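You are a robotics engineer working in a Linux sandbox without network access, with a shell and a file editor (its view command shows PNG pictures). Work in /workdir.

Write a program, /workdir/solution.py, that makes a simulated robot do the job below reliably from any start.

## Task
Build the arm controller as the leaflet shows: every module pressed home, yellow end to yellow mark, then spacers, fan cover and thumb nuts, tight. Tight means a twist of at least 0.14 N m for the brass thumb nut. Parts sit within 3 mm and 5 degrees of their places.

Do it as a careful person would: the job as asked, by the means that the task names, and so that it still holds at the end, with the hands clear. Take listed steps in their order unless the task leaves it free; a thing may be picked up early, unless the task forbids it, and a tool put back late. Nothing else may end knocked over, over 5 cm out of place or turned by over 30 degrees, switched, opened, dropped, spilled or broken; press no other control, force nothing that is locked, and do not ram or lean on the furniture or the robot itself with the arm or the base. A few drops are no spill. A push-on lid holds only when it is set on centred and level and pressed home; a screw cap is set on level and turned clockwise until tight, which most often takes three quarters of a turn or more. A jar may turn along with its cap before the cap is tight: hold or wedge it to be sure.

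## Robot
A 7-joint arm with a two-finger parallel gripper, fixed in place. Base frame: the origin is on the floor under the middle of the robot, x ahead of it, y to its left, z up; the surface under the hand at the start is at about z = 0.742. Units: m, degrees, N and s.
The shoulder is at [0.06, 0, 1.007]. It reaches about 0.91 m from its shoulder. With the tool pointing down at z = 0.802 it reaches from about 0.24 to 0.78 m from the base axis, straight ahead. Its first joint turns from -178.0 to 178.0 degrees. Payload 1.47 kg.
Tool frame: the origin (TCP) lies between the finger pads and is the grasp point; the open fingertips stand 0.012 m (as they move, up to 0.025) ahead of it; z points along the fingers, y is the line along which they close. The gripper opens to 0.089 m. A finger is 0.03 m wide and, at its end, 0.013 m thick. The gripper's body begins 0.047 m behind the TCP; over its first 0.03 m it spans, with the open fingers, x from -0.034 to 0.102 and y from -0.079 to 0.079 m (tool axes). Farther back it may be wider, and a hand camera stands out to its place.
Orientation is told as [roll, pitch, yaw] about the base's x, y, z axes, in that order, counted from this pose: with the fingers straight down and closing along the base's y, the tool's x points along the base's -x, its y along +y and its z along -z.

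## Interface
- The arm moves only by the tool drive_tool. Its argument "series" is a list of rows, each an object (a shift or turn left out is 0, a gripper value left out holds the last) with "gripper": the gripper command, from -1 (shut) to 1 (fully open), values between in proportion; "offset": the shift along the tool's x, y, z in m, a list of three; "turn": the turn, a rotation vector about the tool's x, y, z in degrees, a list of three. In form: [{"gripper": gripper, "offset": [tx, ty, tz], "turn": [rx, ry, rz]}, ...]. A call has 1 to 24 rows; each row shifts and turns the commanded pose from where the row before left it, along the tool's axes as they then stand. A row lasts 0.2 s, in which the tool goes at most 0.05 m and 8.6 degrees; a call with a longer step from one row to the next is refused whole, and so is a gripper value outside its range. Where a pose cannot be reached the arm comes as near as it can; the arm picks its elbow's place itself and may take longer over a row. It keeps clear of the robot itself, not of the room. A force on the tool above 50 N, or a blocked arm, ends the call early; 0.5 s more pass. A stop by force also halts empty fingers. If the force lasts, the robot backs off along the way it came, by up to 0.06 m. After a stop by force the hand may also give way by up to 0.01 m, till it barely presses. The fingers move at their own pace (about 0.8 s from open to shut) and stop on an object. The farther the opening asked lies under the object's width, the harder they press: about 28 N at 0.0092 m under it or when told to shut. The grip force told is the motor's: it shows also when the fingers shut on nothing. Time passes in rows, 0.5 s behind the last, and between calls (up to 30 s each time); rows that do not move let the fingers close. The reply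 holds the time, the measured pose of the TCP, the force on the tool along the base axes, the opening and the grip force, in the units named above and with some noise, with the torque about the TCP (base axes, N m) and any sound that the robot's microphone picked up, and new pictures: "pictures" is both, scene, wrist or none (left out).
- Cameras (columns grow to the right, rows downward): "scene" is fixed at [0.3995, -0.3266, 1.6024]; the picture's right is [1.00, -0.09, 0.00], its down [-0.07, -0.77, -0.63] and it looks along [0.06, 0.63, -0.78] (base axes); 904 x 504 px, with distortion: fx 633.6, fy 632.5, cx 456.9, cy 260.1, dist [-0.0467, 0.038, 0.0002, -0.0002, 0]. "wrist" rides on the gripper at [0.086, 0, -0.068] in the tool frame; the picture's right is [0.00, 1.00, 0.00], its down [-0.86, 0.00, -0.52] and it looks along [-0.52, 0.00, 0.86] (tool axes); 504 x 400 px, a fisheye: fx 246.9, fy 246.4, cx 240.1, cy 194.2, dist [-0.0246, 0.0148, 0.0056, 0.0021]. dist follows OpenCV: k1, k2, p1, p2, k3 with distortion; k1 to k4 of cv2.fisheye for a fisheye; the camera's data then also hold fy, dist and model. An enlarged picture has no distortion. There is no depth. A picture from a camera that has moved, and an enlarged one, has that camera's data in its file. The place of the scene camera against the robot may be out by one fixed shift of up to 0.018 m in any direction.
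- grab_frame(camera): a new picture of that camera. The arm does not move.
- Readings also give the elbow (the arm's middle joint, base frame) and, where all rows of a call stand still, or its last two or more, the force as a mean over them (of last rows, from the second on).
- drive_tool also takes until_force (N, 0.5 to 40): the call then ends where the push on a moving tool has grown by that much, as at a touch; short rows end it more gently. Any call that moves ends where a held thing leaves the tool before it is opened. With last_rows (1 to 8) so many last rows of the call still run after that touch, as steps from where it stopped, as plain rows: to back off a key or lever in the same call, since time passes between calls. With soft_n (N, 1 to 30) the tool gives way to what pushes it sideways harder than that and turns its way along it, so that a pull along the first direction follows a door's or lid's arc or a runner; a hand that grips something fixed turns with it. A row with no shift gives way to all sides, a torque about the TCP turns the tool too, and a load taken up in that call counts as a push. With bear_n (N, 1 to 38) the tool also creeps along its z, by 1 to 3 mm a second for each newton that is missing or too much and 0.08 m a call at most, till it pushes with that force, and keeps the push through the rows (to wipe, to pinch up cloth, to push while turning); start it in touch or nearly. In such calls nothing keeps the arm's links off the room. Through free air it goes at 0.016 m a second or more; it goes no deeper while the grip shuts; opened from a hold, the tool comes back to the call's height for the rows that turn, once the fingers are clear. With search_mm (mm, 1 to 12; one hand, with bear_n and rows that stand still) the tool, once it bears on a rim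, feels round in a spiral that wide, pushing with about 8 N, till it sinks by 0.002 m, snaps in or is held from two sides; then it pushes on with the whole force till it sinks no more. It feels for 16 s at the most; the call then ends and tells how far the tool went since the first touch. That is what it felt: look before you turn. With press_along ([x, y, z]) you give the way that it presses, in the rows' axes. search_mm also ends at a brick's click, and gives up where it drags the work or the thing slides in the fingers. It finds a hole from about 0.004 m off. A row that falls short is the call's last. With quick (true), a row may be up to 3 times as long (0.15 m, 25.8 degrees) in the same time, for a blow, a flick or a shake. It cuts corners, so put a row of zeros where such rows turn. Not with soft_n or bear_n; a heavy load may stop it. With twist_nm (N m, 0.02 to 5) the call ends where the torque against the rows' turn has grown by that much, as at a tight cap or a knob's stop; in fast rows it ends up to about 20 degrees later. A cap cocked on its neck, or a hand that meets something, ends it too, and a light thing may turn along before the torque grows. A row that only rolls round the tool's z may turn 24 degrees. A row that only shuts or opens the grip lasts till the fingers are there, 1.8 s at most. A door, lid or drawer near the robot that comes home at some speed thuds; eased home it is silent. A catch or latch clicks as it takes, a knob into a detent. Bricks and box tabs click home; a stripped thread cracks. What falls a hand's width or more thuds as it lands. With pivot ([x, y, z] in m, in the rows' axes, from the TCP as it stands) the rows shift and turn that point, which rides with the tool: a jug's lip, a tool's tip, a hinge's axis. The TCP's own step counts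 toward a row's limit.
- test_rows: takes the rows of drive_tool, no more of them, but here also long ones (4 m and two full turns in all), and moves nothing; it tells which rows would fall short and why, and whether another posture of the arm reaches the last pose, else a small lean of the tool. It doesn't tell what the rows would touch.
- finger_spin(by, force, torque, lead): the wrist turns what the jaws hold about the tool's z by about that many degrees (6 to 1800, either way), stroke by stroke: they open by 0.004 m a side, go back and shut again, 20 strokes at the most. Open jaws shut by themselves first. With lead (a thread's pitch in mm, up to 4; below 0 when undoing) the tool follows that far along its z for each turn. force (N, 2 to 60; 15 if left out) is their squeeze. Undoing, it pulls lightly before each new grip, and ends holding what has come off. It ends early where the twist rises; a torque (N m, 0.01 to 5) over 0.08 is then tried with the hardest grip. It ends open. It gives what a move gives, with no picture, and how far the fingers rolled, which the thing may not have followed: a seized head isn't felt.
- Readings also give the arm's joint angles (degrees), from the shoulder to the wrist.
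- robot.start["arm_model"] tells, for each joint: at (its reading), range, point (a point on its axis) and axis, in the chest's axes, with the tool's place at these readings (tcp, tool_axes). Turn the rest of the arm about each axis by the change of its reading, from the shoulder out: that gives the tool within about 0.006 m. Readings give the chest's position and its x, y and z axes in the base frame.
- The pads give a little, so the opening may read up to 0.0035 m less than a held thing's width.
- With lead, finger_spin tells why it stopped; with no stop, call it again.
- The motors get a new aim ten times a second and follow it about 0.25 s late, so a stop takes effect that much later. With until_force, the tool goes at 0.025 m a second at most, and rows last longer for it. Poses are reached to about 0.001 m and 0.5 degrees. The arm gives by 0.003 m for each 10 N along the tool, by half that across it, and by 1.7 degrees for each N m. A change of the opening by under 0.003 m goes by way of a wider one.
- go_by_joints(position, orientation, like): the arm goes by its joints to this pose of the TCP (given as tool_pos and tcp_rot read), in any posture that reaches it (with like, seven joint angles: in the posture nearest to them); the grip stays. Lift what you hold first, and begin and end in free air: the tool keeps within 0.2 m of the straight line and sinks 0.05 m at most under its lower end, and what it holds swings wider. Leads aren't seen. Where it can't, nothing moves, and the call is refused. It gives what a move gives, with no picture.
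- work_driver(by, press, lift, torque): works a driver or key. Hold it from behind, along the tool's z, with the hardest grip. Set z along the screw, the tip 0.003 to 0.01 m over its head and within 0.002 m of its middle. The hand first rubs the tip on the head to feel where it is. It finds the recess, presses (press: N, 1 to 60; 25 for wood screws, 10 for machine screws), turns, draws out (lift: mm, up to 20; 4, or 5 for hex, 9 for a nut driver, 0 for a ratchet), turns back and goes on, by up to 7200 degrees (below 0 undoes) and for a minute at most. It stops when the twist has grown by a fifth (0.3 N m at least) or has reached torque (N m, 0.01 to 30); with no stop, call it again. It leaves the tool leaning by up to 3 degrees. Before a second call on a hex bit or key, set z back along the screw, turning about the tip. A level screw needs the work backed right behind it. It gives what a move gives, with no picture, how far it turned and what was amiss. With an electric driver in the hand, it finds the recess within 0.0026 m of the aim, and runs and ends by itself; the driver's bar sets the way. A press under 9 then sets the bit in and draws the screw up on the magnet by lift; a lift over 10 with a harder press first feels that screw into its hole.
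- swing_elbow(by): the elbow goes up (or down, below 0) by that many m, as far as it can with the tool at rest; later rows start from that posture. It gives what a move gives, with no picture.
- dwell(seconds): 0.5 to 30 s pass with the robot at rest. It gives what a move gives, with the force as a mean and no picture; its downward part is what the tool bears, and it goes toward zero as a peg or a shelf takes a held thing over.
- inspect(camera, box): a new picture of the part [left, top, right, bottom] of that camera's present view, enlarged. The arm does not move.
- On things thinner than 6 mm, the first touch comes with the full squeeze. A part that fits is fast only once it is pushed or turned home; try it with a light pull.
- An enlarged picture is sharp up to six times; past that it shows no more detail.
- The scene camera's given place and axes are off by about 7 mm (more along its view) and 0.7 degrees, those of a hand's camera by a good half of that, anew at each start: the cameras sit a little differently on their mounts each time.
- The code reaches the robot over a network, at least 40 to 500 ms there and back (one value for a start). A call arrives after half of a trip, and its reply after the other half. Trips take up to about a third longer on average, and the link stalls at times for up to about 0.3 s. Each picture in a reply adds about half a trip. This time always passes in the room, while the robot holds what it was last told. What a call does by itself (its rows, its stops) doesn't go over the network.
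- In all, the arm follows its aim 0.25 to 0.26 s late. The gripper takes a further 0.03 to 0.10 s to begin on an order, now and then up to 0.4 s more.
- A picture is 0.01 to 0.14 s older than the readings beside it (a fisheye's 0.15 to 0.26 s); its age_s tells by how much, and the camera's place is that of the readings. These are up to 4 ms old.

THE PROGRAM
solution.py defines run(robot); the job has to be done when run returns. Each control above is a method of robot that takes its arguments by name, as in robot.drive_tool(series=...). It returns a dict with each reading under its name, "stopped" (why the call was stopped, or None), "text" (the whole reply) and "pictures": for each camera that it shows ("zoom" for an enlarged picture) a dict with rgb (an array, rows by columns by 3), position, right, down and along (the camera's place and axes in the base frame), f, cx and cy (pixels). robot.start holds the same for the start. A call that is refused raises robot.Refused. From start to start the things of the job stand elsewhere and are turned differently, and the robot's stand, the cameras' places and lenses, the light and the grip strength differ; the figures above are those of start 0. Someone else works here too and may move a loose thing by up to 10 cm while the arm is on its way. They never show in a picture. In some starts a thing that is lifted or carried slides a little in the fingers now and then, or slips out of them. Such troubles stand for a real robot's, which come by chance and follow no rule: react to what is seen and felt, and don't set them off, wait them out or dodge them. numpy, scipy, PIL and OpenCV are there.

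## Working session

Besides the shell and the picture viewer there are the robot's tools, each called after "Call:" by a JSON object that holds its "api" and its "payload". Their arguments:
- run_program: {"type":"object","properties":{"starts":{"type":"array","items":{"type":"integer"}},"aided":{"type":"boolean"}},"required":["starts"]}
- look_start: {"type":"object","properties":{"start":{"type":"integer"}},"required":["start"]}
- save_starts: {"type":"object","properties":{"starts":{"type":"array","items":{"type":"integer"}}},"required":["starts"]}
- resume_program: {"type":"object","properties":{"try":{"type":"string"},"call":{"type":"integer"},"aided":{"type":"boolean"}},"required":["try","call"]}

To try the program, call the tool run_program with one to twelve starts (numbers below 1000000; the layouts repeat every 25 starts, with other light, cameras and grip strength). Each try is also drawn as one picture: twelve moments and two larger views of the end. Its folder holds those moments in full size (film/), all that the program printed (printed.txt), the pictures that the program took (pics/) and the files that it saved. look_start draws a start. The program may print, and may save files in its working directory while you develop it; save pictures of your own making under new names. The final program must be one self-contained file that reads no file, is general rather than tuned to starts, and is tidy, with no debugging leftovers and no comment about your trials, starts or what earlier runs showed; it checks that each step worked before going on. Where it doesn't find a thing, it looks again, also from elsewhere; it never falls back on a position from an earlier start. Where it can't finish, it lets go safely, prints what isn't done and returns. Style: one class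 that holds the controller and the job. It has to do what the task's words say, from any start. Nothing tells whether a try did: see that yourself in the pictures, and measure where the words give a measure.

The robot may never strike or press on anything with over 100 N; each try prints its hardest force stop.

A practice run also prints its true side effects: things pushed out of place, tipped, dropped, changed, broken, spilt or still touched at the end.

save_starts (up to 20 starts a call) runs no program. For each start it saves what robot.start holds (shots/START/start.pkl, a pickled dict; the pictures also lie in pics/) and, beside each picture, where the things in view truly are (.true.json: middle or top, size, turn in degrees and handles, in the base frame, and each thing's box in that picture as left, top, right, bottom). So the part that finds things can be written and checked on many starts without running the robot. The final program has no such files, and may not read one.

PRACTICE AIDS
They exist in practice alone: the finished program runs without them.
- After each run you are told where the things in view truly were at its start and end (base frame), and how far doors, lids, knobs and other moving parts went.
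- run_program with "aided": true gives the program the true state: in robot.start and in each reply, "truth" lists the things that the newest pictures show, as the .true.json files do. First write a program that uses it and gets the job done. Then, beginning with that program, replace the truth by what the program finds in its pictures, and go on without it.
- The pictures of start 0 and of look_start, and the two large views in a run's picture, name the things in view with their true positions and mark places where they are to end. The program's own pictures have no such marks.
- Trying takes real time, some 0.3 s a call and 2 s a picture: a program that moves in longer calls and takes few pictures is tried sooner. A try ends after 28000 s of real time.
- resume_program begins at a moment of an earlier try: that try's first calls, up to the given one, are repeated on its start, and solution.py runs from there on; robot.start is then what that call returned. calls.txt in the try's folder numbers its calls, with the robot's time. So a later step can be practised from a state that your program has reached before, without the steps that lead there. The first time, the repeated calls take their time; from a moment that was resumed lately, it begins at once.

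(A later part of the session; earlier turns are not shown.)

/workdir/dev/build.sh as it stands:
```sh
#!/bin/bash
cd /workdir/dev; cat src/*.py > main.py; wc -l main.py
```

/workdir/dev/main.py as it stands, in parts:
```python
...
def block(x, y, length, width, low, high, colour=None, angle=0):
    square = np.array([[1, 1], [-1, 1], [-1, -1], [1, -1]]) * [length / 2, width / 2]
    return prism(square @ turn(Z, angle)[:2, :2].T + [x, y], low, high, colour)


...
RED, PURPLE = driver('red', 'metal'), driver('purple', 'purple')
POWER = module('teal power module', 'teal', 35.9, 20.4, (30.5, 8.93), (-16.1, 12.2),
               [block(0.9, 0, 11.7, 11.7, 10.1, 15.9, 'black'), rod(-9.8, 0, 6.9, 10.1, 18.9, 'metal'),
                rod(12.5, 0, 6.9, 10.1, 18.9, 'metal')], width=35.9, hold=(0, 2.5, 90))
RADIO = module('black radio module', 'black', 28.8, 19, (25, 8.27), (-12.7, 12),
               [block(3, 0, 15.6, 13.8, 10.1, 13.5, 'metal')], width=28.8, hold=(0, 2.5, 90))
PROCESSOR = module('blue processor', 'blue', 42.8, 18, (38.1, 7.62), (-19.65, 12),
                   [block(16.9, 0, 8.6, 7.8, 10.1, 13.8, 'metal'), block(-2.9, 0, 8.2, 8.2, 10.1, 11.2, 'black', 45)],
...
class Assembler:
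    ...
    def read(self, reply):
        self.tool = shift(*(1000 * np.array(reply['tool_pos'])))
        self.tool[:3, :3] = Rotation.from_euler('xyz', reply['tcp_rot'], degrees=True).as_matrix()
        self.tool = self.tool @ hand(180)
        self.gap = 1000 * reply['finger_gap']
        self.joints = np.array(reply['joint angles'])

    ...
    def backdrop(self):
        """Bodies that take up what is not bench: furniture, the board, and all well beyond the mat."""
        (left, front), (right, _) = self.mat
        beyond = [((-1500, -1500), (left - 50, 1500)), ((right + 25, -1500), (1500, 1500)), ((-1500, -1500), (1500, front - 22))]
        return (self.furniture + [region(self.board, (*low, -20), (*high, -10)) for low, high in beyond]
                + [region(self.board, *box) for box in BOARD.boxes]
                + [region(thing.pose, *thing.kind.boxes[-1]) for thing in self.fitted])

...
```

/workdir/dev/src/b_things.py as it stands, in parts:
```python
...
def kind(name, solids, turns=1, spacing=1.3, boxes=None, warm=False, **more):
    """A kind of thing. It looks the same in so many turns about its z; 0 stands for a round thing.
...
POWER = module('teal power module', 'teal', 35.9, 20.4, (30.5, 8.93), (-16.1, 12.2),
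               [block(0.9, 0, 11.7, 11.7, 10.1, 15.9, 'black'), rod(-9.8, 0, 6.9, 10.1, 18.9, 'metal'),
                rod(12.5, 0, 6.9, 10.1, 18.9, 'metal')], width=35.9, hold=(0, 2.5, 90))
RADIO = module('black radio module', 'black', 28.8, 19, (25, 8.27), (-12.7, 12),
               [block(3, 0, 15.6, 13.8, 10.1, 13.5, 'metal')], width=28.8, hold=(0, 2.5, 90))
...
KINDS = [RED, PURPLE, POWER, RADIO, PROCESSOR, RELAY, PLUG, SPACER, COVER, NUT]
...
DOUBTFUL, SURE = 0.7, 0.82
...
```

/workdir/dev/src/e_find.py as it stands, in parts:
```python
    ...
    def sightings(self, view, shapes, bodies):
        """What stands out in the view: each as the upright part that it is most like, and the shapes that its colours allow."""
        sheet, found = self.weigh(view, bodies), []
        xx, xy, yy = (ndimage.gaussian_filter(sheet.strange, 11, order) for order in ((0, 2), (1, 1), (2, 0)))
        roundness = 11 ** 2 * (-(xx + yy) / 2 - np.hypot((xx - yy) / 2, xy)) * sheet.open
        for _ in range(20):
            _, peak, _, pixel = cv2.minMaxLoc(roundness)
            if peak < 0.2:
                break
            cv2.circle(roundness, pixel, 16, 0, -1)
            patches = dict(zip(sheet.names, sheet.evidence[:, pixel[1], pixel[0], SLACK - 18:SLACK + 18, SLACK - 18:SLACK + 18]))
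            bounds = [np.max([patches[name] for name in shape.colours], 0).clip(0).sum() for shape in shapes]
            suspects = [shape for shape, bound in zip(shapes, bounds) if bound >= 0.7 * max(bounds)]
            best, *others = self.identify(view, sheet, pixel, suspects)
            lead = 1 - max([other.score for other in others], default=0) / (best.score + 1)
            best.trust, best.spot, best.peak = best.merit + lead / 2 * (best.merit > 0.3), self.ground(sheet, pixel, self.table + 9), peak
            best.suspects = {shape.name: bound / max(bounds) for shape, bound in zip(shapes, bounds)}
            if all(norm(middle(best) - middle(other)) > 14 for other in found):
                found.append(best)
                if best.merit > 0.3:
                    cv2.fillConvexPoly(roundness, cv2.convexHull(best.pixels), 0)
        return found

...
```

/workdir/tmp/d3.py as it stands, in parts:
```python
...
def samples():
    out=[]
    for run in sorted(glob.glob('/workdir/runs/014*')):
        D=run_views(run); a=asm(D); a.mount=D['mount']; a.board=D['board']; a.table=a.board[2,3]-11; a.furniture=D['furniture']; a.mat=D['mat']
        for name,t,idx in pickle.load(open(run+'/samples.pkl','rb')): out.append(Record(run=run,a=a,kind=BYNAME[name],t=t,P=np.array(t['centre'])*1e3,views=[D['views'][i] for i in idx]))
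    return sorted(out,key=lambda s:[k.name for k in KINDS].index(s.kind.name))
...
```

```bash
cd /workdir; ls; ls tmp | head -80; ls runs; cat dev/trace.py dev/e9.py; cat tmp/d3.py tmp/d6.py tmp/d7.py tmp/t2.py
```

```text
dev
pics
runs
shots
solution.py
start0
tmp
a.png
b.png
cal.pkl
cal.py
col.pkl
col.py
d1.py
d2.py
d3.py
d4.py
d5.py
d6.py
d7.py
det0.pkl
det1.pkl
dims.py
hand.py
lab.pkl
lab.py
lay.py
leaf.py
lie0.pkl
lie1.pkl
load.txt
m.png
m2.png
o0
o1
par1.pkl
par2.pkl
prof.py
s1.py
t1.py
t2.py
t3.py
t4.py
002_start1
003_start1
004_start1
005_start1
006_start1
007_start1
008_start1
009_start1
010_start10
010_start12
011_start0
011_start2
011_start3
011_start4
011_start5
011_start6
011_start7
011_start8
012_start10
012_start11
012_start12
012_start26
012_start9
013_start0
013_start1
013_start11
013_start2
013_start3
013_start5
014_start25
014_start28
014_start31
014_start32
014_start33
014_start35
"""Development wrapper: records each call of the program."""
import pickle, time, re, numpy as np
SKIP=('t','tool_pos','tcp_rot','wrist_force','moment','finger_gap','gripper_force','joint angles','elbow','chest position','chest axes',"joints allow a turn about the tool's z of",'stopped')
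class Trace:
    def __init__(s,robot):
        s.r=robot; s.start=robot.start; s.Refused=robot.Refused; s.log=[]; s.f=open('trace.txt','w',buffering=1); s.t0=time.time(); s.cpu=time.process_time(); s.tag=''
    def note(s,*a): print('#',*a,file=s.f)
    def __getattr__(s,name):
        def f(**kw):
            cpu=time.process_time()-s.cpu
            try: r=getattr(s.r,name)(**kw)
            except s.Refused as e: s.note('refused',name,e); raise
            e={k:v for k,v in r.items() if k!='pictures'}
            e['pictures']={c:{k:v for k,v in p.items() if k!='rgb'} for c,p in (r.get('pictures') or {}).items()}
            e.update(name=name,kw=kw,tag=s.tag); s.log.append(e)
            o=' '.join(f'{k}={v if k!="series" else len(v)}' for k,v in kw.items() if k not in('position','orientation','like','seconds','camera'))
            if 'series' in kw and 'gripper' in kw['series'][0]: o+=' g=%.1f'%((kw['series'][0]['gripper']+1)*44.5)
            line=f'{len(s.log)} {name.replace("drive_tool","drive")} {o}'
            if 'tool_pos' in r:
                ex=[l[:90] for l in r['text'].split('\n') if l.split(':')[0] not in SKIP and not l.startswith('stopped') and (not l.startswith('mean force') or max(map(abs,eval(l[11:])))>1.2)]
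                line+=f" t{r['t']} {[round(v*1e3,1) for v in r['tool_pos']]} {r['tcp_rot']} gap {r['finger_gap']*1e3:.1f}"
                if np.abs(r['wrist_force']).max()>2: line+=f" F{r['wrist_force']}"
                if abs(r['moment'][2])>.07: line+=f" Mz{r['moment'][2]}"
                if r['stopped']: line+=' STOP '+re.sub(r'; the commanded.*','',r['stopped'])[:100]
                if ex: line+=' '+str(ex)
            if cpu>1: line+=f' cpu{cpu:.1f}'
            print(line,file=s.f); s.cpu=time.process_time()
            return r
        return f
    def save(s,end=True): pickle.dump(s.log,open('log.pkl','wb')); end and s.note('real',round(time.time()-s.t0),'cpu',round(time.process_time()))
"""Practice only: drop parts from a tilted hand and photograph how they lie."""
from dev import *
import dev
from data import kind_of
class Drop(Dev):
    def scan(s,view,sought=None): return super().scan(view,None)
    def truth(s,shape,pt):
        T=[t for t in s.tr.log[-1].get('truth') or [] if kind_of(t['name']) is shape]
        return min(T,key=lambda t:norm(np.array(t['centre'][:2])*1e3-pt[:2]),default=None)
    def work(s):
        rng=np.random.default_rng(int(os.getcwd().split('start')[-1].split('/')[0]) if 'start' in os.getcwd() else int(s.tool[0,3]*1e3))
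        s.find_board()
        for tile in s.tiles: s.look_over(tile,330,260)
        s.samples=[]
        order=[POWER,RADIO,PROCESSOR,RED,PURPLE,RELAY,PLUG,NUT,RED,PURPLE,RELAY,PLUG,SPACER]
        for shape in order:
            try:
                s.tr.note('=====',shape.name)
                c=[p for p in s.parts if p.kind is shape and p.trust>SURE and not hasattr(p,'done')]
                if not c: continue
                part=s.examine(min(c,key=lambda p:abs(norm(middle(p)[:2])-500)),shape)
                if part is None: continue
                plan=s.plan_fitting(part,s.board@shift(*[pl for k,pl in PLACES if k is shape][0]))
                if plan is None: s.forget(part); continue
                s.pick(part,plan)
                for spot in s.free_spots()[:40:4]:
                    tool=shift(*spot)@shift(z=rng.uniform(60,85))@turn(Z,heading(spot)+rng.uniform(-50,50))@hand(0,rng.uniform(0,50))@turn(X,rng.uniform(-35,35))@shift(z=-25)
                    if s.posture(tool) is not None and s.clearance(tool,s.gap+20,s.obstacles())>10: break
                s.travel(tool); s.grip(s.gap+20); s.held=None; s.call('dwell',seconds=1.5)
                pt=spot
                s.go_and_look(pt,330,300,heading(pt-s.shoulder)+np.array([0,45,-45,90,-90]))
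                t=s.truth(shape,pt); s.tr.note('truth',t)
                if t is None: continue
                pt=np.array(t['centre'])*1e3; first=len(s.views)-1
                s.parts.append(Record(kind=shape,pose=shift(*pt[:2],s.table),trust=1,done=1,examined=True))
                o=heading(pt-s.shoulder)
                s.go_and_look(pt,200,150,o+np.array([0,45,-45,90,-90]))
                s.go_and_look(pt,170,110,o+np.array([55,35,75,0]),(45,35,25,10))
                s.go_and_look(pt,170,110,o-np.array([55,35,75,0]),(45,35,25,10))
                s.samples.append((shape.name,t,list(range(first,len(s.views))))); pickle.dump(s.samples,open('samples.pkl','wb'))
            except RuntimeError as e:
                s.tr.note('!!!!!',e)
                s.follow([shift(z=max(0,s.table+100-s.tool[2,3]))@s.tool]); s.grip(50); s.held=None
def run(robot): dev.run(robot,Drop)
import sys; sys.path.insert(0,'/workdir/dev')
from data import *
def samples():
    out=[]
    for run in sorted(glob.glob('/workdir/runs/014*')):
        D=run_views(run); a=asm(D); a.mount=D['mount']; a.board=D['board']; a.table=a.board[2,3]-11; a.furniture=D['furniture']; a.mat=D['mat']
        for name,t,idx in pickle.load(open(run+'/samples.pkl','rb')): out.append(Record(run=run,a=a,kind=BYNAME[name],t=t,P=np.array(t['centre'])*1e3,views=[D['views'][i] for i in idx]))
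    return sorted(out,key=lambda s:[k.name for k in KINDS].index(s.kind.name))
def crop(a,v,P,h=26,n=180):
    px=a.project(v,P); r=h*v.focal[0]/norm(P-v.camera[:3,3]); k=n/2/r
    M=np.array([[k,0,n/2-k*px[0]],[0,k,n/2-k*px[1]]]); return cv2.warpAffine(v.rgb,M,(n,n),flags=cv2.INTER_CUBIC),M
if __name__=='__main__':
    S=samples(); print(len(S)); L=[]
    for i,s in enumerate(S):
        im,_=crop(s.a,s.views[min(2,len(s.views)-1)],s.P); cv2.putText(im,f'{i} z{s.P[2]-742:.0f}',(4,14),0,.5,(255,255,0),1); L.append(im)
    sheet(L,9)
import os; os.environ['OMP_NUM_THREADS']=os.environ['OPENBLAS_NUM_THREADS']='1'
from d3 import *
import time
S=samples(); out={}
for i,s in list(enumerate(S))[int(sys.argv[1])::2]:
    if len(s.views)<4: continue
    a=s.a; t=time.time()
    F=a.sightings(s.views[0],KINDS,a.backdrop()); near=min(F,key=lambda f:norm(f.spot[:2]-s.P[:2]))
    P=near.spot if norm(near.spot[:2]-s.P[:2])<20 else s.P
    R=a.lie_of(s.views[1:],s.kind,P)
    for r in R: r.views=None; r.kind=None
    out[i]=R
    others=[f for f in F if f is not near and f.trust<SURE and f.suspects[s.kind.name]>.7]
    print(i,s.kind.name[:8],s.t['tilt'],'d%.0f'%norm(near.spot[:2]-s.P[:2]),near.kind.name[:8],'t%.2f pk%.2f sus%.2f'%(near.trust,near.peak,near.suspects[s.kind.name]),'| junk',['%.2f/%.2f'%(f.peak,f.suspects[s.kind.name]) for f in others],'%.1fs'%(time.time()-t),flush=True)
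pickle.dump(out,open(f'tmp/lie{sys.argv[1]}.pkl','wb'))
from d3 import *
S=samples(); O={**pickle.load(open('tmp/lie0.pkl','rb')),**pickle.load(open('tmp/lie1.pkl','rb'))}
def ok(s,r):
    K=s.kind; tilt=np.degrees(np.arccos(np.clip(r.pose[2,2],-1,1))); d=norm(apply(r.pose,K.middle)-s.P)
    dy=wrap(heading(r.pose[:,0])-s.t['yaw']); dy=min(abs(dy),180-abs(dy)) if K.turns!=1 else abs(dy)
    return abs(tilt-s.t['tilt'])<8 and d<2.6 and (dy<8 or not K.turns or abs(r.pose[2,0])>.8)
fs={'m-.5l':lambda r:r.met-.5*r.lacking,'m-l':lambda r:r.met-r.lacking,'m-2l':lambda r:r.met-2*r.lacking,'cq2':lambda r:r.colour*r.quality**2,'c':lambda r:r.colour,
'c(m-l)':lambda r:max(r.colour,0)*(r.met-r.lacking),'c.5(m-l)':lambda r:max(r.colour,0)**.5*(r.met-r.lacking),'cmq2':lambda r:r.colour*r.met*(r.met/(r.met+r.lacking))**2,'cmq4':lambda r:r.colour*r.met*(r.met/(r.met+r.lacking))**4}
for n,f in fs.items():
    bad=[i for i in sorted(O) if not ok(S[i],max(O[i],key=f))]; print(n,bad)
f=fs[sys.argv[1]]; L=[]
for i in sorted(O):
    s=S[i]; R=sorted(O[i],key=f,reverse=True); b=R[0]; w=next((r for r in R if norm(r.pose[:3,2]-b.pose[:3,2])>.4),b)
    print(i,s.kind.name[:6],s.t['tilt'],'OK' if ok(s,b) else 'has' if any(ok(s,r) for r in R) else 'none','tilt %.0f d%.1f q%.2f m%.0f l%.0f c/a %.2f'%(np.degrees(np.arccos(np.clip(b.pose[2,2],-1,1))),norm(apply(b.pose,s.kind.middle)-s.P),b.quality,b.met,b.lacking,b.colour/b.area),'| ratio %.2f'%(f(w)/f(b)))
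    if not ok(s,b):
        for v in s.views[1:]:
            im,M=crop(s.a,v,s.P,24,250); P,px,ac,ww=s.a.find_edges(v,v.camera,s.kind,b.pose,2); uv=s.a.project(v,apply(b.pose,P))@M[:,:2].T+M[:,2]
            for p,x in zip(uv,ww): cv2.circle(im,tuple(p.round().astype(int)),1,(0,255,0) if x>.4 else (255,0,255),-1)
            cv2.putText(im,str(i),(4,14),0,.5,(255,255,0),1); L.append(im)
if L: sheet(L,6)
import os; os.environ['OMP_NUM_THREADS']=os.environ['OPENBLAS_NUM_THREADS']='1'
import sys; sys.path.insert(0,'/workdir/dev')
from data import *
import time
out=[]
for r in RUNS[int(sys.argv[1])::2]:
  D,a=calibrated(r); V=D['views']; B=a.board; t0=time.time()
  bodies=[region(B,*b) for b in BOARD.boxes[:2]]+[region(B,lo+(-20,),hi+(-10,)) for lo,hi in (((-900,-900),(-380,900)),((355,-900),(900,900)),((-900,-900),(900,-185)),((-900,378),(900,900)))]
  for i,v in enumerate(V):
    if v.tag!=sys.argv[2]: continue
    lf=region(B@shift({11:-70,5:-20,10:-10}.get(D['start'],0),178,-11)@turn(X,-30),(-220,0,-100),(220,300,300))
    lf=np.r_[lf,region(B,(-900,178,-900),(900,900,900))[4:5]]
    for x in a.sightings(v,KINDS,bodies+[lf]):
        tr=[(K.name,T) for K,T,t in truths(v) if norm((T-x.pose)[:2,3])<12]
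        out.append(dict(start=D['start'],run=r,i=i,peak=x.peak,n=x.kind.name,merit=x.merit,q=x.merit,mean=x.lead,T=x.pose,tr=tr,crop=cv2.getRectSubPix(x.sheet.rgb,(70,70),x.pixel)))
  print(D['start'],round(time.time()-t0),len(out),end='; ')
pickle.dump(out,open(f'/workdir/tmp/det{sys.argv[1]}.pkl','wb'))
```

View /workdir/start0/pics/000_scene.png

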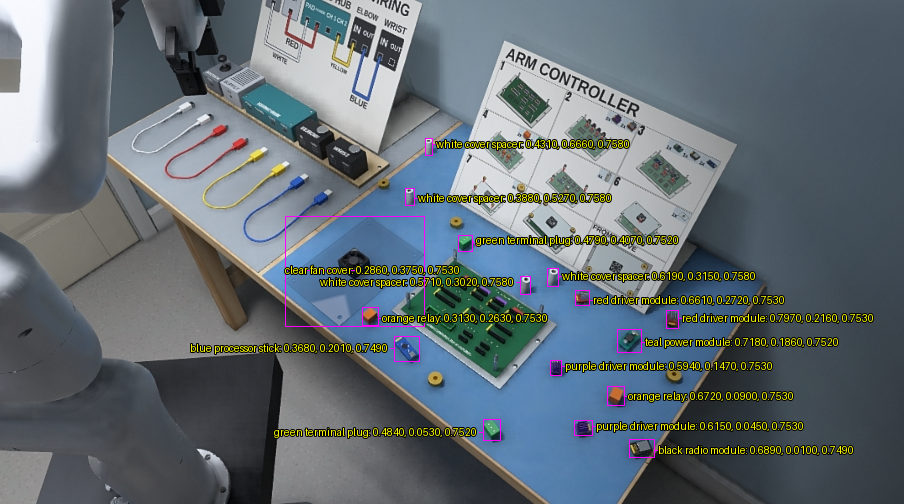

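```bash
cd /workdir; python - <<'E'
import re
p='dev/src/b_things.py'; s=open(p).read()
s=s.replace("block(0.9, 0, 11.7, 11.7, 10.1, 15.9, 'black')","block(0.9, 0, 11.7, 11.7, 10.1, 17, 'black')").replace("28.8, 19, (25, 8.27)","28.8, 19, (22.9, 8.27)")
open(p,'w').write(s)
p='dev/src/e_find.py'; s=open(p).read()
s=s.replace("            best.suspects = {shape.name: bound / max(bounds) for shape, bound in zip(shapes, bounds)}\n","            best.tints = {shape.name: np.max([patches[name] for name in shape.colours - {'side'}], 0).clip(0).sum() for shape in shapes}\n")
open(p,'w').write(s)
E
dev/build.sh
cat > tmp/d8.py <<'E'
import os; os.environ['OMP_NUM_THREADS']=os.environ['OPENBLAS_NUM_THREADS']='1'
from d3 import *
import time
S=samples()
for i,s in list(enumerate(S))[int(sys.argv[1])::2]:
    a=s.a; n=s.kind.name; o=''
    for v in s.views[:2]:
        F=a.sightings(v,KINDS,a.backdrop()); near=min(F,key=lambda f:norm(f.spot[:2]-s.P[:2]),default=None)
        if near is None: o+=' none'; continue
        rel=lambda f:f.tints[n]/max(f.tints.values())
        others=[f for f in F if f is not near and f.trust<SURE]
        o+=' | d%.0f %s t%.2f pk%.1f ti%.0f/%.2f'%(norm(near.spot[:2]-s.P[:2]),near.kind.name[:5],near.trust,near.peak,near.tints[n],rel(near))+' J'+str(len(others))+' '+' '.join('%.1f/%.0f'%(f.peak,f.tints[n]) for f in others if f.tints[n]>.5*near.tints[n])
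    print(i,n[:6],s.t['tilt'],o,flush=True)
E
(python tmp/d8.py 0 > tmp/o0 & python tmp/d8.py 1 > tmp/o1; wait); sort -n tmp/o0 tmp/o1
```

```text
1243 main.py
0 red dr 102  | d5 space t0.67 pk1.1 ti2915/1.00 J5 0.3/1458 | d4 space t0.28 pk1.1 ti3125/1.00 J3 0.4/1863
1 red dr 102  | d147 black t0.00 pk0.4 ti643/0.97 J4 0.9/1609 0.8/1540 0.6/4036 0.4/2496
2 red dr 102  | d6 space t0.75 pk1.0 ti2914/1.00 J7 0.9/2549 0.8/3946 0.4/1850 0.3/2324 0.2/2193 | d4 space t0.54 pk1.0 ti3168/1.00 J2 0.8/3948
3 red dr 99  | d3 space t1.06 pk1.0 ti2313/1.00 J2 1.3/1646 | d2 space t0.77 pk0.9 ti1701/1.00 J1 
4 red dr 0  | d94 black t0.69 pk1.0 ti2879/0.99 J6 1.0/1595 0.9/1536 0.7/2958 0.3/2341 | d1 red d t1.13 pk1.2 ti2879/1.00 J4 0.7/1821
5 red dr 102  | d5 orang t0.75 pk0.9 ti3724/1.00 J10 0.8/2711 0.7/3411 0.3/2052 0.2/2753 | d2 red d t0.61 pk1.0 ti3169/1.00 J2 0.8/3250
6 red dr 0  | d6 red d t1.01 pk0.8 ti3688/1.00 J3 0.8/2319 0.4/3061 | d4 red d t1.16 pk1.0 ti3344/1.00 J4 0.8/2571 0.3/3314
7 red dr 117  | d30 green t0.54 pk1.2 ti122/0.03 J6 1.4/248 0.9/1414 0.5/402 0.4/1309 0.3/2792 0.3/1439 | d1 red d t0.00 pk0.8 ti1395/1.00 J3 0.7/2456 0.7/2378 0.4/996
8 purple 102  | d4 purpl t0.45 pk1.0 ti2487/1.00 J6 1.2/1973 0.6/1267 0.5/1363 | d4 purpl t0.53 pk1.0 ti2478/1.00 J1 
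9 purple 180  | d0 purpl t0.56 pk1.0 ti3094/1.00 J4  | d1 purpl t0.81 pk0.8 ti2205/1.00 J3 0.7/1999
10 purple 180  | d1 purpl t0.59 pk0.9 ti3399/1.00 J5 0.7/1862 | d0 purpl t0.29 pk0.8 ti2182/1.00 J3 0.7/2039
11 purple 102  | d4 purpl t0.56 pk1.1 ti2327/1.00 J9 0.9/2267 0.8/1570 0.8/3453 | d2 purpl t0.44 pk1.0 ti2599/1.00 J3 0.7/1792 0.7/1420
12 purple 117  | d3 purpl t0.57 pk0.9 ti2033/1.00 J2 0.3/1331 | d2 purpl t0.64 pk1.0 ti1989/1.00 J0 
13 purple 0  | d3 purpl t1.09 pk1.0 ti3323/1.00 J11 0.9/2625 0.9/2269 0.7/1989 | d1 purpl t1.13 pk0.9 ti2160/1.00 J3 1.0/1792 0.7/2082
14 purple 102  | d3 purpl t0.58 pk0.9 ti2077/1.00 J9 0.9/2729 0.9/2273 0.7/2442 0.3/1050 0.3/1118 | d1 purpl t0.58 pk0.9 ti2438/1.00 J4 
15 purple 102  | d5 purpl t0.67 pk1.1 ti2623/1.00 J8 1.1/1802 0.8/4087 0.4/1911 | d2 purpl t0.59 pk1.1 ti2674/1.00 J5 
16 teal p 0  | d12 teal  t0.97 pk0.8 ti2768/1.00 J5 1.1/1425 0.8/3968 0.4/2546 0.2/1454 | d11 teal  t1.17 pk0.6 ti2557/1.00 J4 1.1/2181 0.4/1766 0.3/1348
17 teal p 121  | d9 teal  t0.06 pk0.5 ti1972/1.00 J6 0.8/1544 0.4/1906 0.4/2718 0.2/2086 0.2/2860 | d10 teal  t0.11 pk0.6 ti2477/1.00 J4 0.6/1803 0.4/1753
18 teal p 121  | d9 black t0.74 pk0.4 ti1770/1.00 J5 0.4/1441 0.3/2723 | d10 black t0.09 pk0.5 ti2016/1.00 J3 0.4/3278
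19 black  180  | d283 black t0.79 pk0.3 ti1812/0.79 J3 
20 black  180  | d7 black t0.78 pk0.8 ti3880/0.99 J6 0.7/2652 0.3/2487 | d5 black t0.59 pk0.8 ti4658/0.90 J1 
21 black  180  | d7 black t0.85 pk0.8 ti3725/0.88 J3 0.3/2344 | d7 black t0.81 pk0.8 ti3961/0.89 J4 
22 blue p 90  | d15 space t0.00 pk0.4 ti1538/1.00 J6 0.8/1029 0.7/827 0.7/962 0.3/1212 0.2/1016 | d13 red d t0.00 pk0.6 ti2027/1.00 J1 
23 blue p 173  | d125 black t0.00 pk0.9 ti1818/0.89 J4 0.8/1521 0.6/3896 0.4/2448
24 blue p 0  | d15 blue  t1.29 pk0.7 ti1635/1.00 J4 0.6/1431 0.2/924 | d15 blue  t1.30 pk0.7 ti2449/1.00 J3 
25 blue p 173  | d13 blue  t0.65 pk0.6 ti2630/1.00 J5 1.0/1886 0.9/1776 0.9/1508 | d14 blue  t0.23 pk0.7 ti2427/1.00 J6 0.7/1410 0.2/2449
26 orange 90  | d6 orang t0.79 pk1.1 ti3253/1.00 J4  | d2 orang t0.79 pk1.1 ti2603/1.00 J2 
27 orange 90  | d1 orang t0.82 pk1.2 ti3953/1.00 J5 0.6/2933 | d2 orang t1.05 pk1.3 ti3257/1.00 J3 
28 orange 180  | d3 orang t1.14 pk1.1 ti3311/1.00 J9 0.4/1867 | d0 orang t1.20 pk1.1 ti2267/1.00 J3 
29 green  90  | d3 green t0.76 pk1.1 ti3870/1.00 J8 1.1/2725 | d2 green t0.26 pk1.1 ti3532/1.00 J4 
30 green  90  | d1 green t0.58 pk1.2 ti6034/1.00 J9  | d1 green t0.23 pk1.4 ti4917/1.00 J3 
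31 green  63  | d3 green t0.84 pk1.0 ti3590/1.00 J10 0.4/2808 0.4/2630 | d1 green t0.29 pk0.9 ti3839/1.00 J3 
32 green  180  | d4 green t1.00 pk0.9 ti4229/1.00 J7 0.2/2704 | d1 green t0.84 pk1.0 ti3488/1.00 J2 
33 green  90  | d0 green t0.48 pk1.3 ti4479/1.00 J3 0.3/2426 | d1 green t0.29 pk1.3 ti4565/1.00 J3 
34 green  90  | d7 green t0.65 pk0.8 ti5007/1.00 J5  | d2 green t0.45 pk0.8 ti4155/1.00 J5 0.2/3899
35 green  90  | d1 green t0.58 pk1.4 ti3525/1.00 J7 1.3/3807 0.4/2561 | d1 green t0.26 pk1.4 ti4980/1.00 J1 
36 spacer 92  | d9 thumb t0.61 pk0.7 ti4051/1.00 J6 1.2/2823 | d8 thumb t0.47 pk0.9 ti3265/0.91 J3 
37 spacer 90  | d10 black t0.76 pk0.7 ti3307/1.00 J6 1.0/2060 0.9/2368 0.7/1697 | d10 black t0.27 pk0.7 ti3265/1.00 J3 1.0/2644 0.5/1980
38 spacer 90  | d9 black t0.65 pk0.6 ti3462/1.00 J7 0.3/2414 0.2/3104 | d8 black t0.77 pk0.6 ti3418/1.00 J3 
39 spacer 0  | d1 space t1.50 pk1.0 ti1673/0.97 J6 1.0/4814 0.9/1143 0.9/1915 | d1 space t1.35 pk0.9 ti1799/0.98 J3 0.9/2046 0.7/1523 0.7/3502
40 spacer 90  | d8 black t0.60 pk0.6 ti3355/1.00 J5 0.5/2916 | d9 black t0.27 pk0.6 ti3414/1.00 J4 
41 spacer 90  | d8 black t0.56 pk0.6 ti3470/1.00 J10 0.4/3169 0.3/2074 | d9 space t0.63 pk0.6 ti3220/0.98 J4 0.3/1690
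```

```bash
cd /workdir; grep -h "fit fit_part" runs/013*/trace.txt | awk '{print $4,$5,$6,$7,$8,$9,$10}' | sort | cut -c1-70 | awk '{printf "%s; ", $0} END {print ""}' | sed 's/driver //g; s/power module //g; s/radio module //g; s/processor //g; s/relay //g; s/plug //g' | cut -c1-4000
```

```text
black q0.83 [0.09, -0.33, 1.55,; black q0.91 [-0.06, 0.14, 0.61,; black q0.92 [0.01, 0.05, 0.41,; black q0.92 [0.32, -0.28, 0.28,; blue q0.79 [-0.43, -0.05, 0.73, -0.05,; blue q0.87 [-0.36, -0.13, 0.37, 0.06,; blue q0.97 [0.36, 0.31, 1.07, -0.1,; blue q0.97 [0.75, -0.57, 1.25, 0.13,; fan cover q0.76 [-0.23, 0.58, -0.18, 0.03,; fan cover q0.81 [-0.77, 0.42, -0.23, -0.01,; green q0.69 [0.09, 0.26, -0.81, -0.2,; green q0.74 [0.42, -0.07, 0.63, 0.0,; green q0.78 [-0.5, 0.49, 0.83, -0.07,; green q0.82 [-0.23, -0.29, -0.51, 0.02,; green q0.86 [-0.05, 0.25, 0.38, 0.01,; orange q0.83 [0.26, -0.16, 0.76, 0.12,; orange q0.84 [0.06, 0.21, 0.03, -0.17,; orange q0.85 [-0.02, -0.24, 0.87, 0.13,; orange q0.85 [0.21, 0.14, 0.07, -0.21,; orange q0.86 [0.49, -0.23, 1.04, 0.02,; orange q0.87 [0.28, 0.35, 0.8, -0.03,; orange q0.87 [0.39, -0.32, 1.38, 0.06,; orange q0.89 [0.39, -0.15, 0.31, 0.04,; purple q0.90 [0.46, -0.13, 1.01, -0.42,; purple q0.91 [0.37, 0.13, 1.19, 0.0,; purple q0.91 [0.39, -0.11, 0.92, -0.11,; purple q0.93 [-0.08, 0.14, 1.75, -0.62,; purple q0.93 [-0.25, 0.08, 1.73, -0.05,; purple q0.94 [-0.07, -0.18, 0.98, -0.21,; purple q0.95 [-0.35, -0.08, 1.37, 0.08,; purple q0.95 [-0.47, -0.07, 1.09, -0.07,; purple q0.96 [-0.41, 0.1, 0.75, 0.1,; purple q0.96 [0.41, 0.22, 0.36, -0.02,; purple q0.98 [-0.42, 0.06, 0.75, -0.06,; red q0.89 [0.33, 0.19, 1.49, -0.57,; red q0.92 [0.18, 0.06, 0.68, -0.51,; red q0.92 [0.32, -0.38, 1.35, -0.13,; red q0.93 [-0.02, 0.15, 1.65, 0.08,; red q0.93 [0.16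, -0.06, 0.71, -0.34,; red q0.94 [-0.13, 0.21, 1.27, -0.76,; red q0.94 [0.08, 0.05, 1.27, -0.17,; red q0.94 [0.51, 0.09, 0.78, -0.48,; red q0.95 [0.1, 0.38, 1.37, -0.53,; red q0.97 [-0.39, 0.1, 1.49, -0.08,; spacer q0.74 [0.64, -0.03, 0.07, 0.06, -0.13,; spacer q0.75 [-0.31, -0.03, -0.24, 0.03, -0.12,; spacer q0.75 [0.52, 0.25, 0.28, 0.15, -0.25,; spacer q0.78 [0.22, 0.02, -0.27, -0.17, 0.11,; spacer q0.79 [0.27, -0.4, 0.16, -0.17, 0.13,; spacer q0.79 [0.32, -0.05, 0.43, -0.01, -0.02,; spacer q0.80 [-0.25, 0.42, -0.07, -0.14, 0.09,; spacer q0.82 [-0.1, 0.06, -0.6, 0.18, -0.39,; teal q0.87 [-0.56, -0.08, 1.28,; teal q0.89 [-0.13, -0.34, 0.64,; teal q0.90 [-0.57, -0.06, 0.18,; teal q0.90 [-0.73, -0.21, 0.93,; thumb nut q0.51 [0.1, -0.23, -0.3, 0.03,; thumb nut q0.53 [-0.19, 0.12, -0.58, -0.03,; thumb nut q0.53 [0.09, 0.15, -1.25, -0.1,; thumb nut q0.55 [-0.18, -0.08, -0.6, -0.02,; 
```

```bash
cd /workdir; cat tmp/d2.py; grep -h -A40 "===== \(blue\|black\|teal\)" runs/014*/trace.txt | grep -E "=====|g=0.0" | cut -c1-130 | head -50; python --version
```

```text
import sys; sys.path.insert(0,'/workdir/dev')
from data import *
import time
for run in sorted(glob.glob('/workdir/runs/013*')):
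    D=run_views(run); a=asm(D); a.mount=D['mount']
    for v in D['views']:
        if v.caller[0]!='measure_grip': continue
        K=BYNAME[v.held[0]]; p0=v.tool@v.held[1]; R=shift(*-v.tool[:3,3])@v.tool; res=[]; t=time.time()
        for dz in (-2,0,2,4,6,8):
            p=shift(*(R[:3,2]*dz))@p0
            fr=shift(*apply(p,K.middle))@R
            q,_,qu=a.fit([v],K,p,(2,0.3,2,0.3,3,0.5),(1.2,0.8,0.5,0.4),fr)
            d=difference(shift(*apply(p0,K.middle))@R, q@inv(p0)@shift(*apply(p0,K.middle))@R); res.append((qu,d,dz))
        res.sort(key=lambda r:-r[0]); b=res[0]; o=[r for r in res if abs(r[1][2]-b[1][2])+abs(r[1][0]-b[1][0])>1.2]
        print(run[-7:],v.call,K.name[:8],'q%.2f'%b[0],b[1][[0,2,4]].round(1),'| next q%.2f'%o[0][0],o[0][1][[0,2,4]].round(1),'<<<' if abs(b[1][[0,2]]).max()>1 else '')
# ===== teal power module
# ===== black radio module
69 drive series=1 g=0.0 t99.5 [689.9, 9.8, 771.1] [0.0, 0.1, -81.6] gap 29.2
# ===== blue processor
86 drive series=1 g=0.0 t126.4 [368.4, 202.6, 767.9] [0.1, -0.1, -146.8] gap 42.9
# ===== red driver
# ===== teal power module
57 drive series=1 g=0.0 t76.8 [375.2, 169.7, 769.3] [0.2, 0.1, 98.4] gap 36.1
# ===== black radio module
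# ===== blue processor
88 drive series=1 g=0.0 t123.8 [725.6, 128.9, 767.9] [0.0, -0.1, 154.4] gap 42.7
# ===== red driver
105 drive series=1 g=0.0 t147.1 [645.8, 196.8, 778.6] [-0.1, -0.2, -160.0] gap 10.6
# ===== teal power module
57 drive series=1 g=0.0 t76.3 [275.9, 227.4, 768.4] [-0.2, 0.0, 8.3] gap 36.3
# ===== black radio module
85 drive series=1 g=0.0 t122.2 [434.8, 169.0, 770.8] [0.1, -0.1, 169.2] gap 29.1
# ===== blue processor
# ===== red driver
118 drive series=1 g=0.0 t168.2 [494.6, 106.3, 778.4] [-0.1, 0.1, -115.3] gap 10.5
# ===== purple driver
# ===== teal power module
# ===== black radio module
61 drive series=1 g=0.0 t73.0 [354.2, 244.7, 770.6] [-0.1, 0.0, -64.8] gap 28.9
# ===== blue processor
90 drive series=1 g=0.0 t116.9 [592.8, 214.1, 768.4] [0.0, 0.0, 67.7] gap 43.0
# ===== red driver
# ===== teal power module
# ===== black radio module
# ===== blue processor
63 drive series=1 g=0.0 t93.5 [594.0, 175.3, 768.3] [-0.1, 0.0, 62.1] gap 42.8
# ===== red driver
# ===== teal power module
58 drive series=1 g=0.0 t70.4 [532.5, 226.2, 769.0] [-0.1, -0.1, -96.0] gap 35.8
# ===== black radio module
# ===== blue processor
# ===== red driver
# ===== purple driver
# ===== orange relay
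# ===== green plug
Python 3.13.15
```

```bash
cd /workdir; awk '/===== 16 thumb/,/===== 17/' runs/013_start*/trace.txt | cut -c1-260 | head -50
```

```text
# ===== 16 thumb nut
516 go_by_joints  t678.4 [504.5, 303.4, 867.5] [0.0, 10.1, -145.2] gap 47.3
517 dwell  t679.5 [504.1, 303.4, 867.3] [0.0, 10.1, -145.3] gap 47.3
518 inspect box=[150, 22, 327, 199]
# seen ['thumb nut@[42.0, 117.0] y38 m1.00 t1.50', 'thumb nut@[-33.0, 121.0] y48 m0.87 t1.37']
519 go_by_joints  t683.8 [556.3, 342.3, 821.3] [0.0, 0.1, 67.6] gap 47.3
520 drive series=1 g=31.5 t684.8 [556.0, 342.5, 820.3] [0.0, 0.1, 67.7] gap 31.2
521 dwell  t685.9 [556.0, 342.5, 820.4] [0.0, 0.1, 67.7] gap 31.2
522 inspect box=[159, 112, 320, 273]
# fit pick thumb nut q0.67 [0.24, 0.01, 0.58, -0.0, -0.0, 0.48]
# verify pick thumb nut@[43.0, 117.0] y40 m0.77 [0.24, 0.04, -0.0, -0.0, 0.0, 1.83]
523 drive series=1 t687.1 [556.1, 341.1, 795.6] [0.1, 0.2, 68.1] gap 31.2
524 drive series=3 until_force=5 t689.1 [556.3, 341.2, 770.9] [0.0, 0.1, 68.2] gap 31.2
525 drive series=1 g=0.0 t690.3 [556.3, 341.2, 771.1] [0.0, 0.1, 68.2] gap 21.5
526 drive series=4 t691.7 [556.7, 341.1, 835.8] [0.1, 0.2, 68.1] gap 21.5
527 drive series=24 t697.3 [461.8, 381.8, 840.5] [-0.1, 0.0, -106.9] gap 21.5
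528 drive series=10 t699.9 [421.8, 391.4, 841.3] [0.0, 0.0, -30.0] gap 21.5
529 drive series=1 until_force=4 t701.1 [421.7, 391.5, 826.2] [0.0, 0.0, -29.9] gap 21.5
530 dwell  t702.2 [421.7, 391.6, 826.2] [0.0, 0.0, -29.9] gap 21.5
531 inspect box=[172, 178, 309, 315]
# fit measure_grip thumb nut q0.62 [0.21, -0.16, -0.07, 1.23, -0.33, 0.04]
532 drive series=2 t703.4 [421.7, 392.5, 826.0] [0.0, 0.0, -29.9] gap 21.5
533 drive series=2 t704.4 [421.5, 391.4, 826.0] [0.0, 0.0, -29.9] gap 21.5
534 drive series=2 t705.4 [422.5, 392.6, 825.6] [0.0, 0.0, -29.9] gap 21.5
535 drive series=2 t706.4 [421.5, 392.3, 825.7] [0.0, 0.0, -29.9] gap 21.5
536 drive series=2 t707.4 [421.6, 391.4, 825.8] [0.0, 0.0, -29.9] gap 21.5
537 drive series=2 t708.4 [421.6, 391.4, 825.7] [0.0, 0.0, -29.9] gap 21.5
# miss [-0.15, -0.62, 9.19]
538 drive series=1 until_force=2 t709.5 [422.2, 392.3, 822.5] [-0.1, 0.0, -29.9] gap 21.5 STOP stopped in row 1: the force on the tool changed by as much as was asked
539 drive series=17 bear_n=3 t713.6 [422.7, 391.2, 821.8] [-0.2, -0.1, 75.1] gap 21.0 F[1.2, -2.2, 2.1]
540 drive series=1 until_force=2.5 t714.6 [422.7, 391.3, 821.8] [-0.2, 0.0, 75.1] gap 21.0 STOP stopped in row 1: the force on the tool changed by as much as was asked
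541 drive series=1 t715.5 [422.7, 391.2, 821.8] [-0.2, -0.1, 75.1] gap 21.0
542 finger_spin by=1440 force=20 torque=0.22 lead=1 t783.3 [422.8, 392.0, 818.4] [0.1, 0.1, 64.8] gap 32.2 ['fingers rolled: 1090.0', 'strokes: 7']
543 finger_spin by=1440 force=20 torque=0.22 lead=1 t848.9 [423.5, 391.5, 816.3] [0.3, -0.6, 150.9] gap 32.2 STOP the twist at the wrist rose to the torque asked for ['fingers rolled: 851.0', 'strokes: 7']
# screwed [0.18, 0.19, -0.2]
544 drive series=1 g=39.2 t849.9 [423.5, 391.5, 816.3] [0.3, -0.6, 150.9] gap 39.3
545 drive series=4 t851.3 [422.6, 391.5, 866.5] [0.2, -0.6, 150.9] gap 39.3
546 dwell  t852.4 [422.5, 391.5, 866.1] [0.3, -0.6, 150.9] gap 39.3
547 inspect box=[180, 133, 299, 252]
# fit fit_part thumb nut q0.55 [-0.18, -0.08, -0.6, -0.02, 0.06, 0.06]
# ===== 17 thumb nut
# ===== 16 thumb nut
480 go_by_joints  t607.9 [420.3, 446.9, 861.2] [-0.1, 9.8, -129.3] gap 47.1
481 dwell  t609.0 [420.5, 446.4, 861.3] [-0.1, 9.8, -129.4] gap 47.1
482 inspect box=[150, 23, 328, 201]
# seen ['thumb nut@[-82.0, 114.0] y35 m0.92 t1.42']
483 go_by_joints  t610.7 [466.0, 498.2, 821.3] [-0.1, -0.1, -159.6] gap 47.1
484 drive series=1 g=31.5 t611.7 [465.9, 498.0, 820.9] [0.0, -0.1, -159.6] gap 31.1
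485 dwell  t612.8 [465.9, 498.0, 821.0] [-0.1, -0.1, -159.6] gap 31.1
486 inspect box=[158, 119, 312, 274]
```

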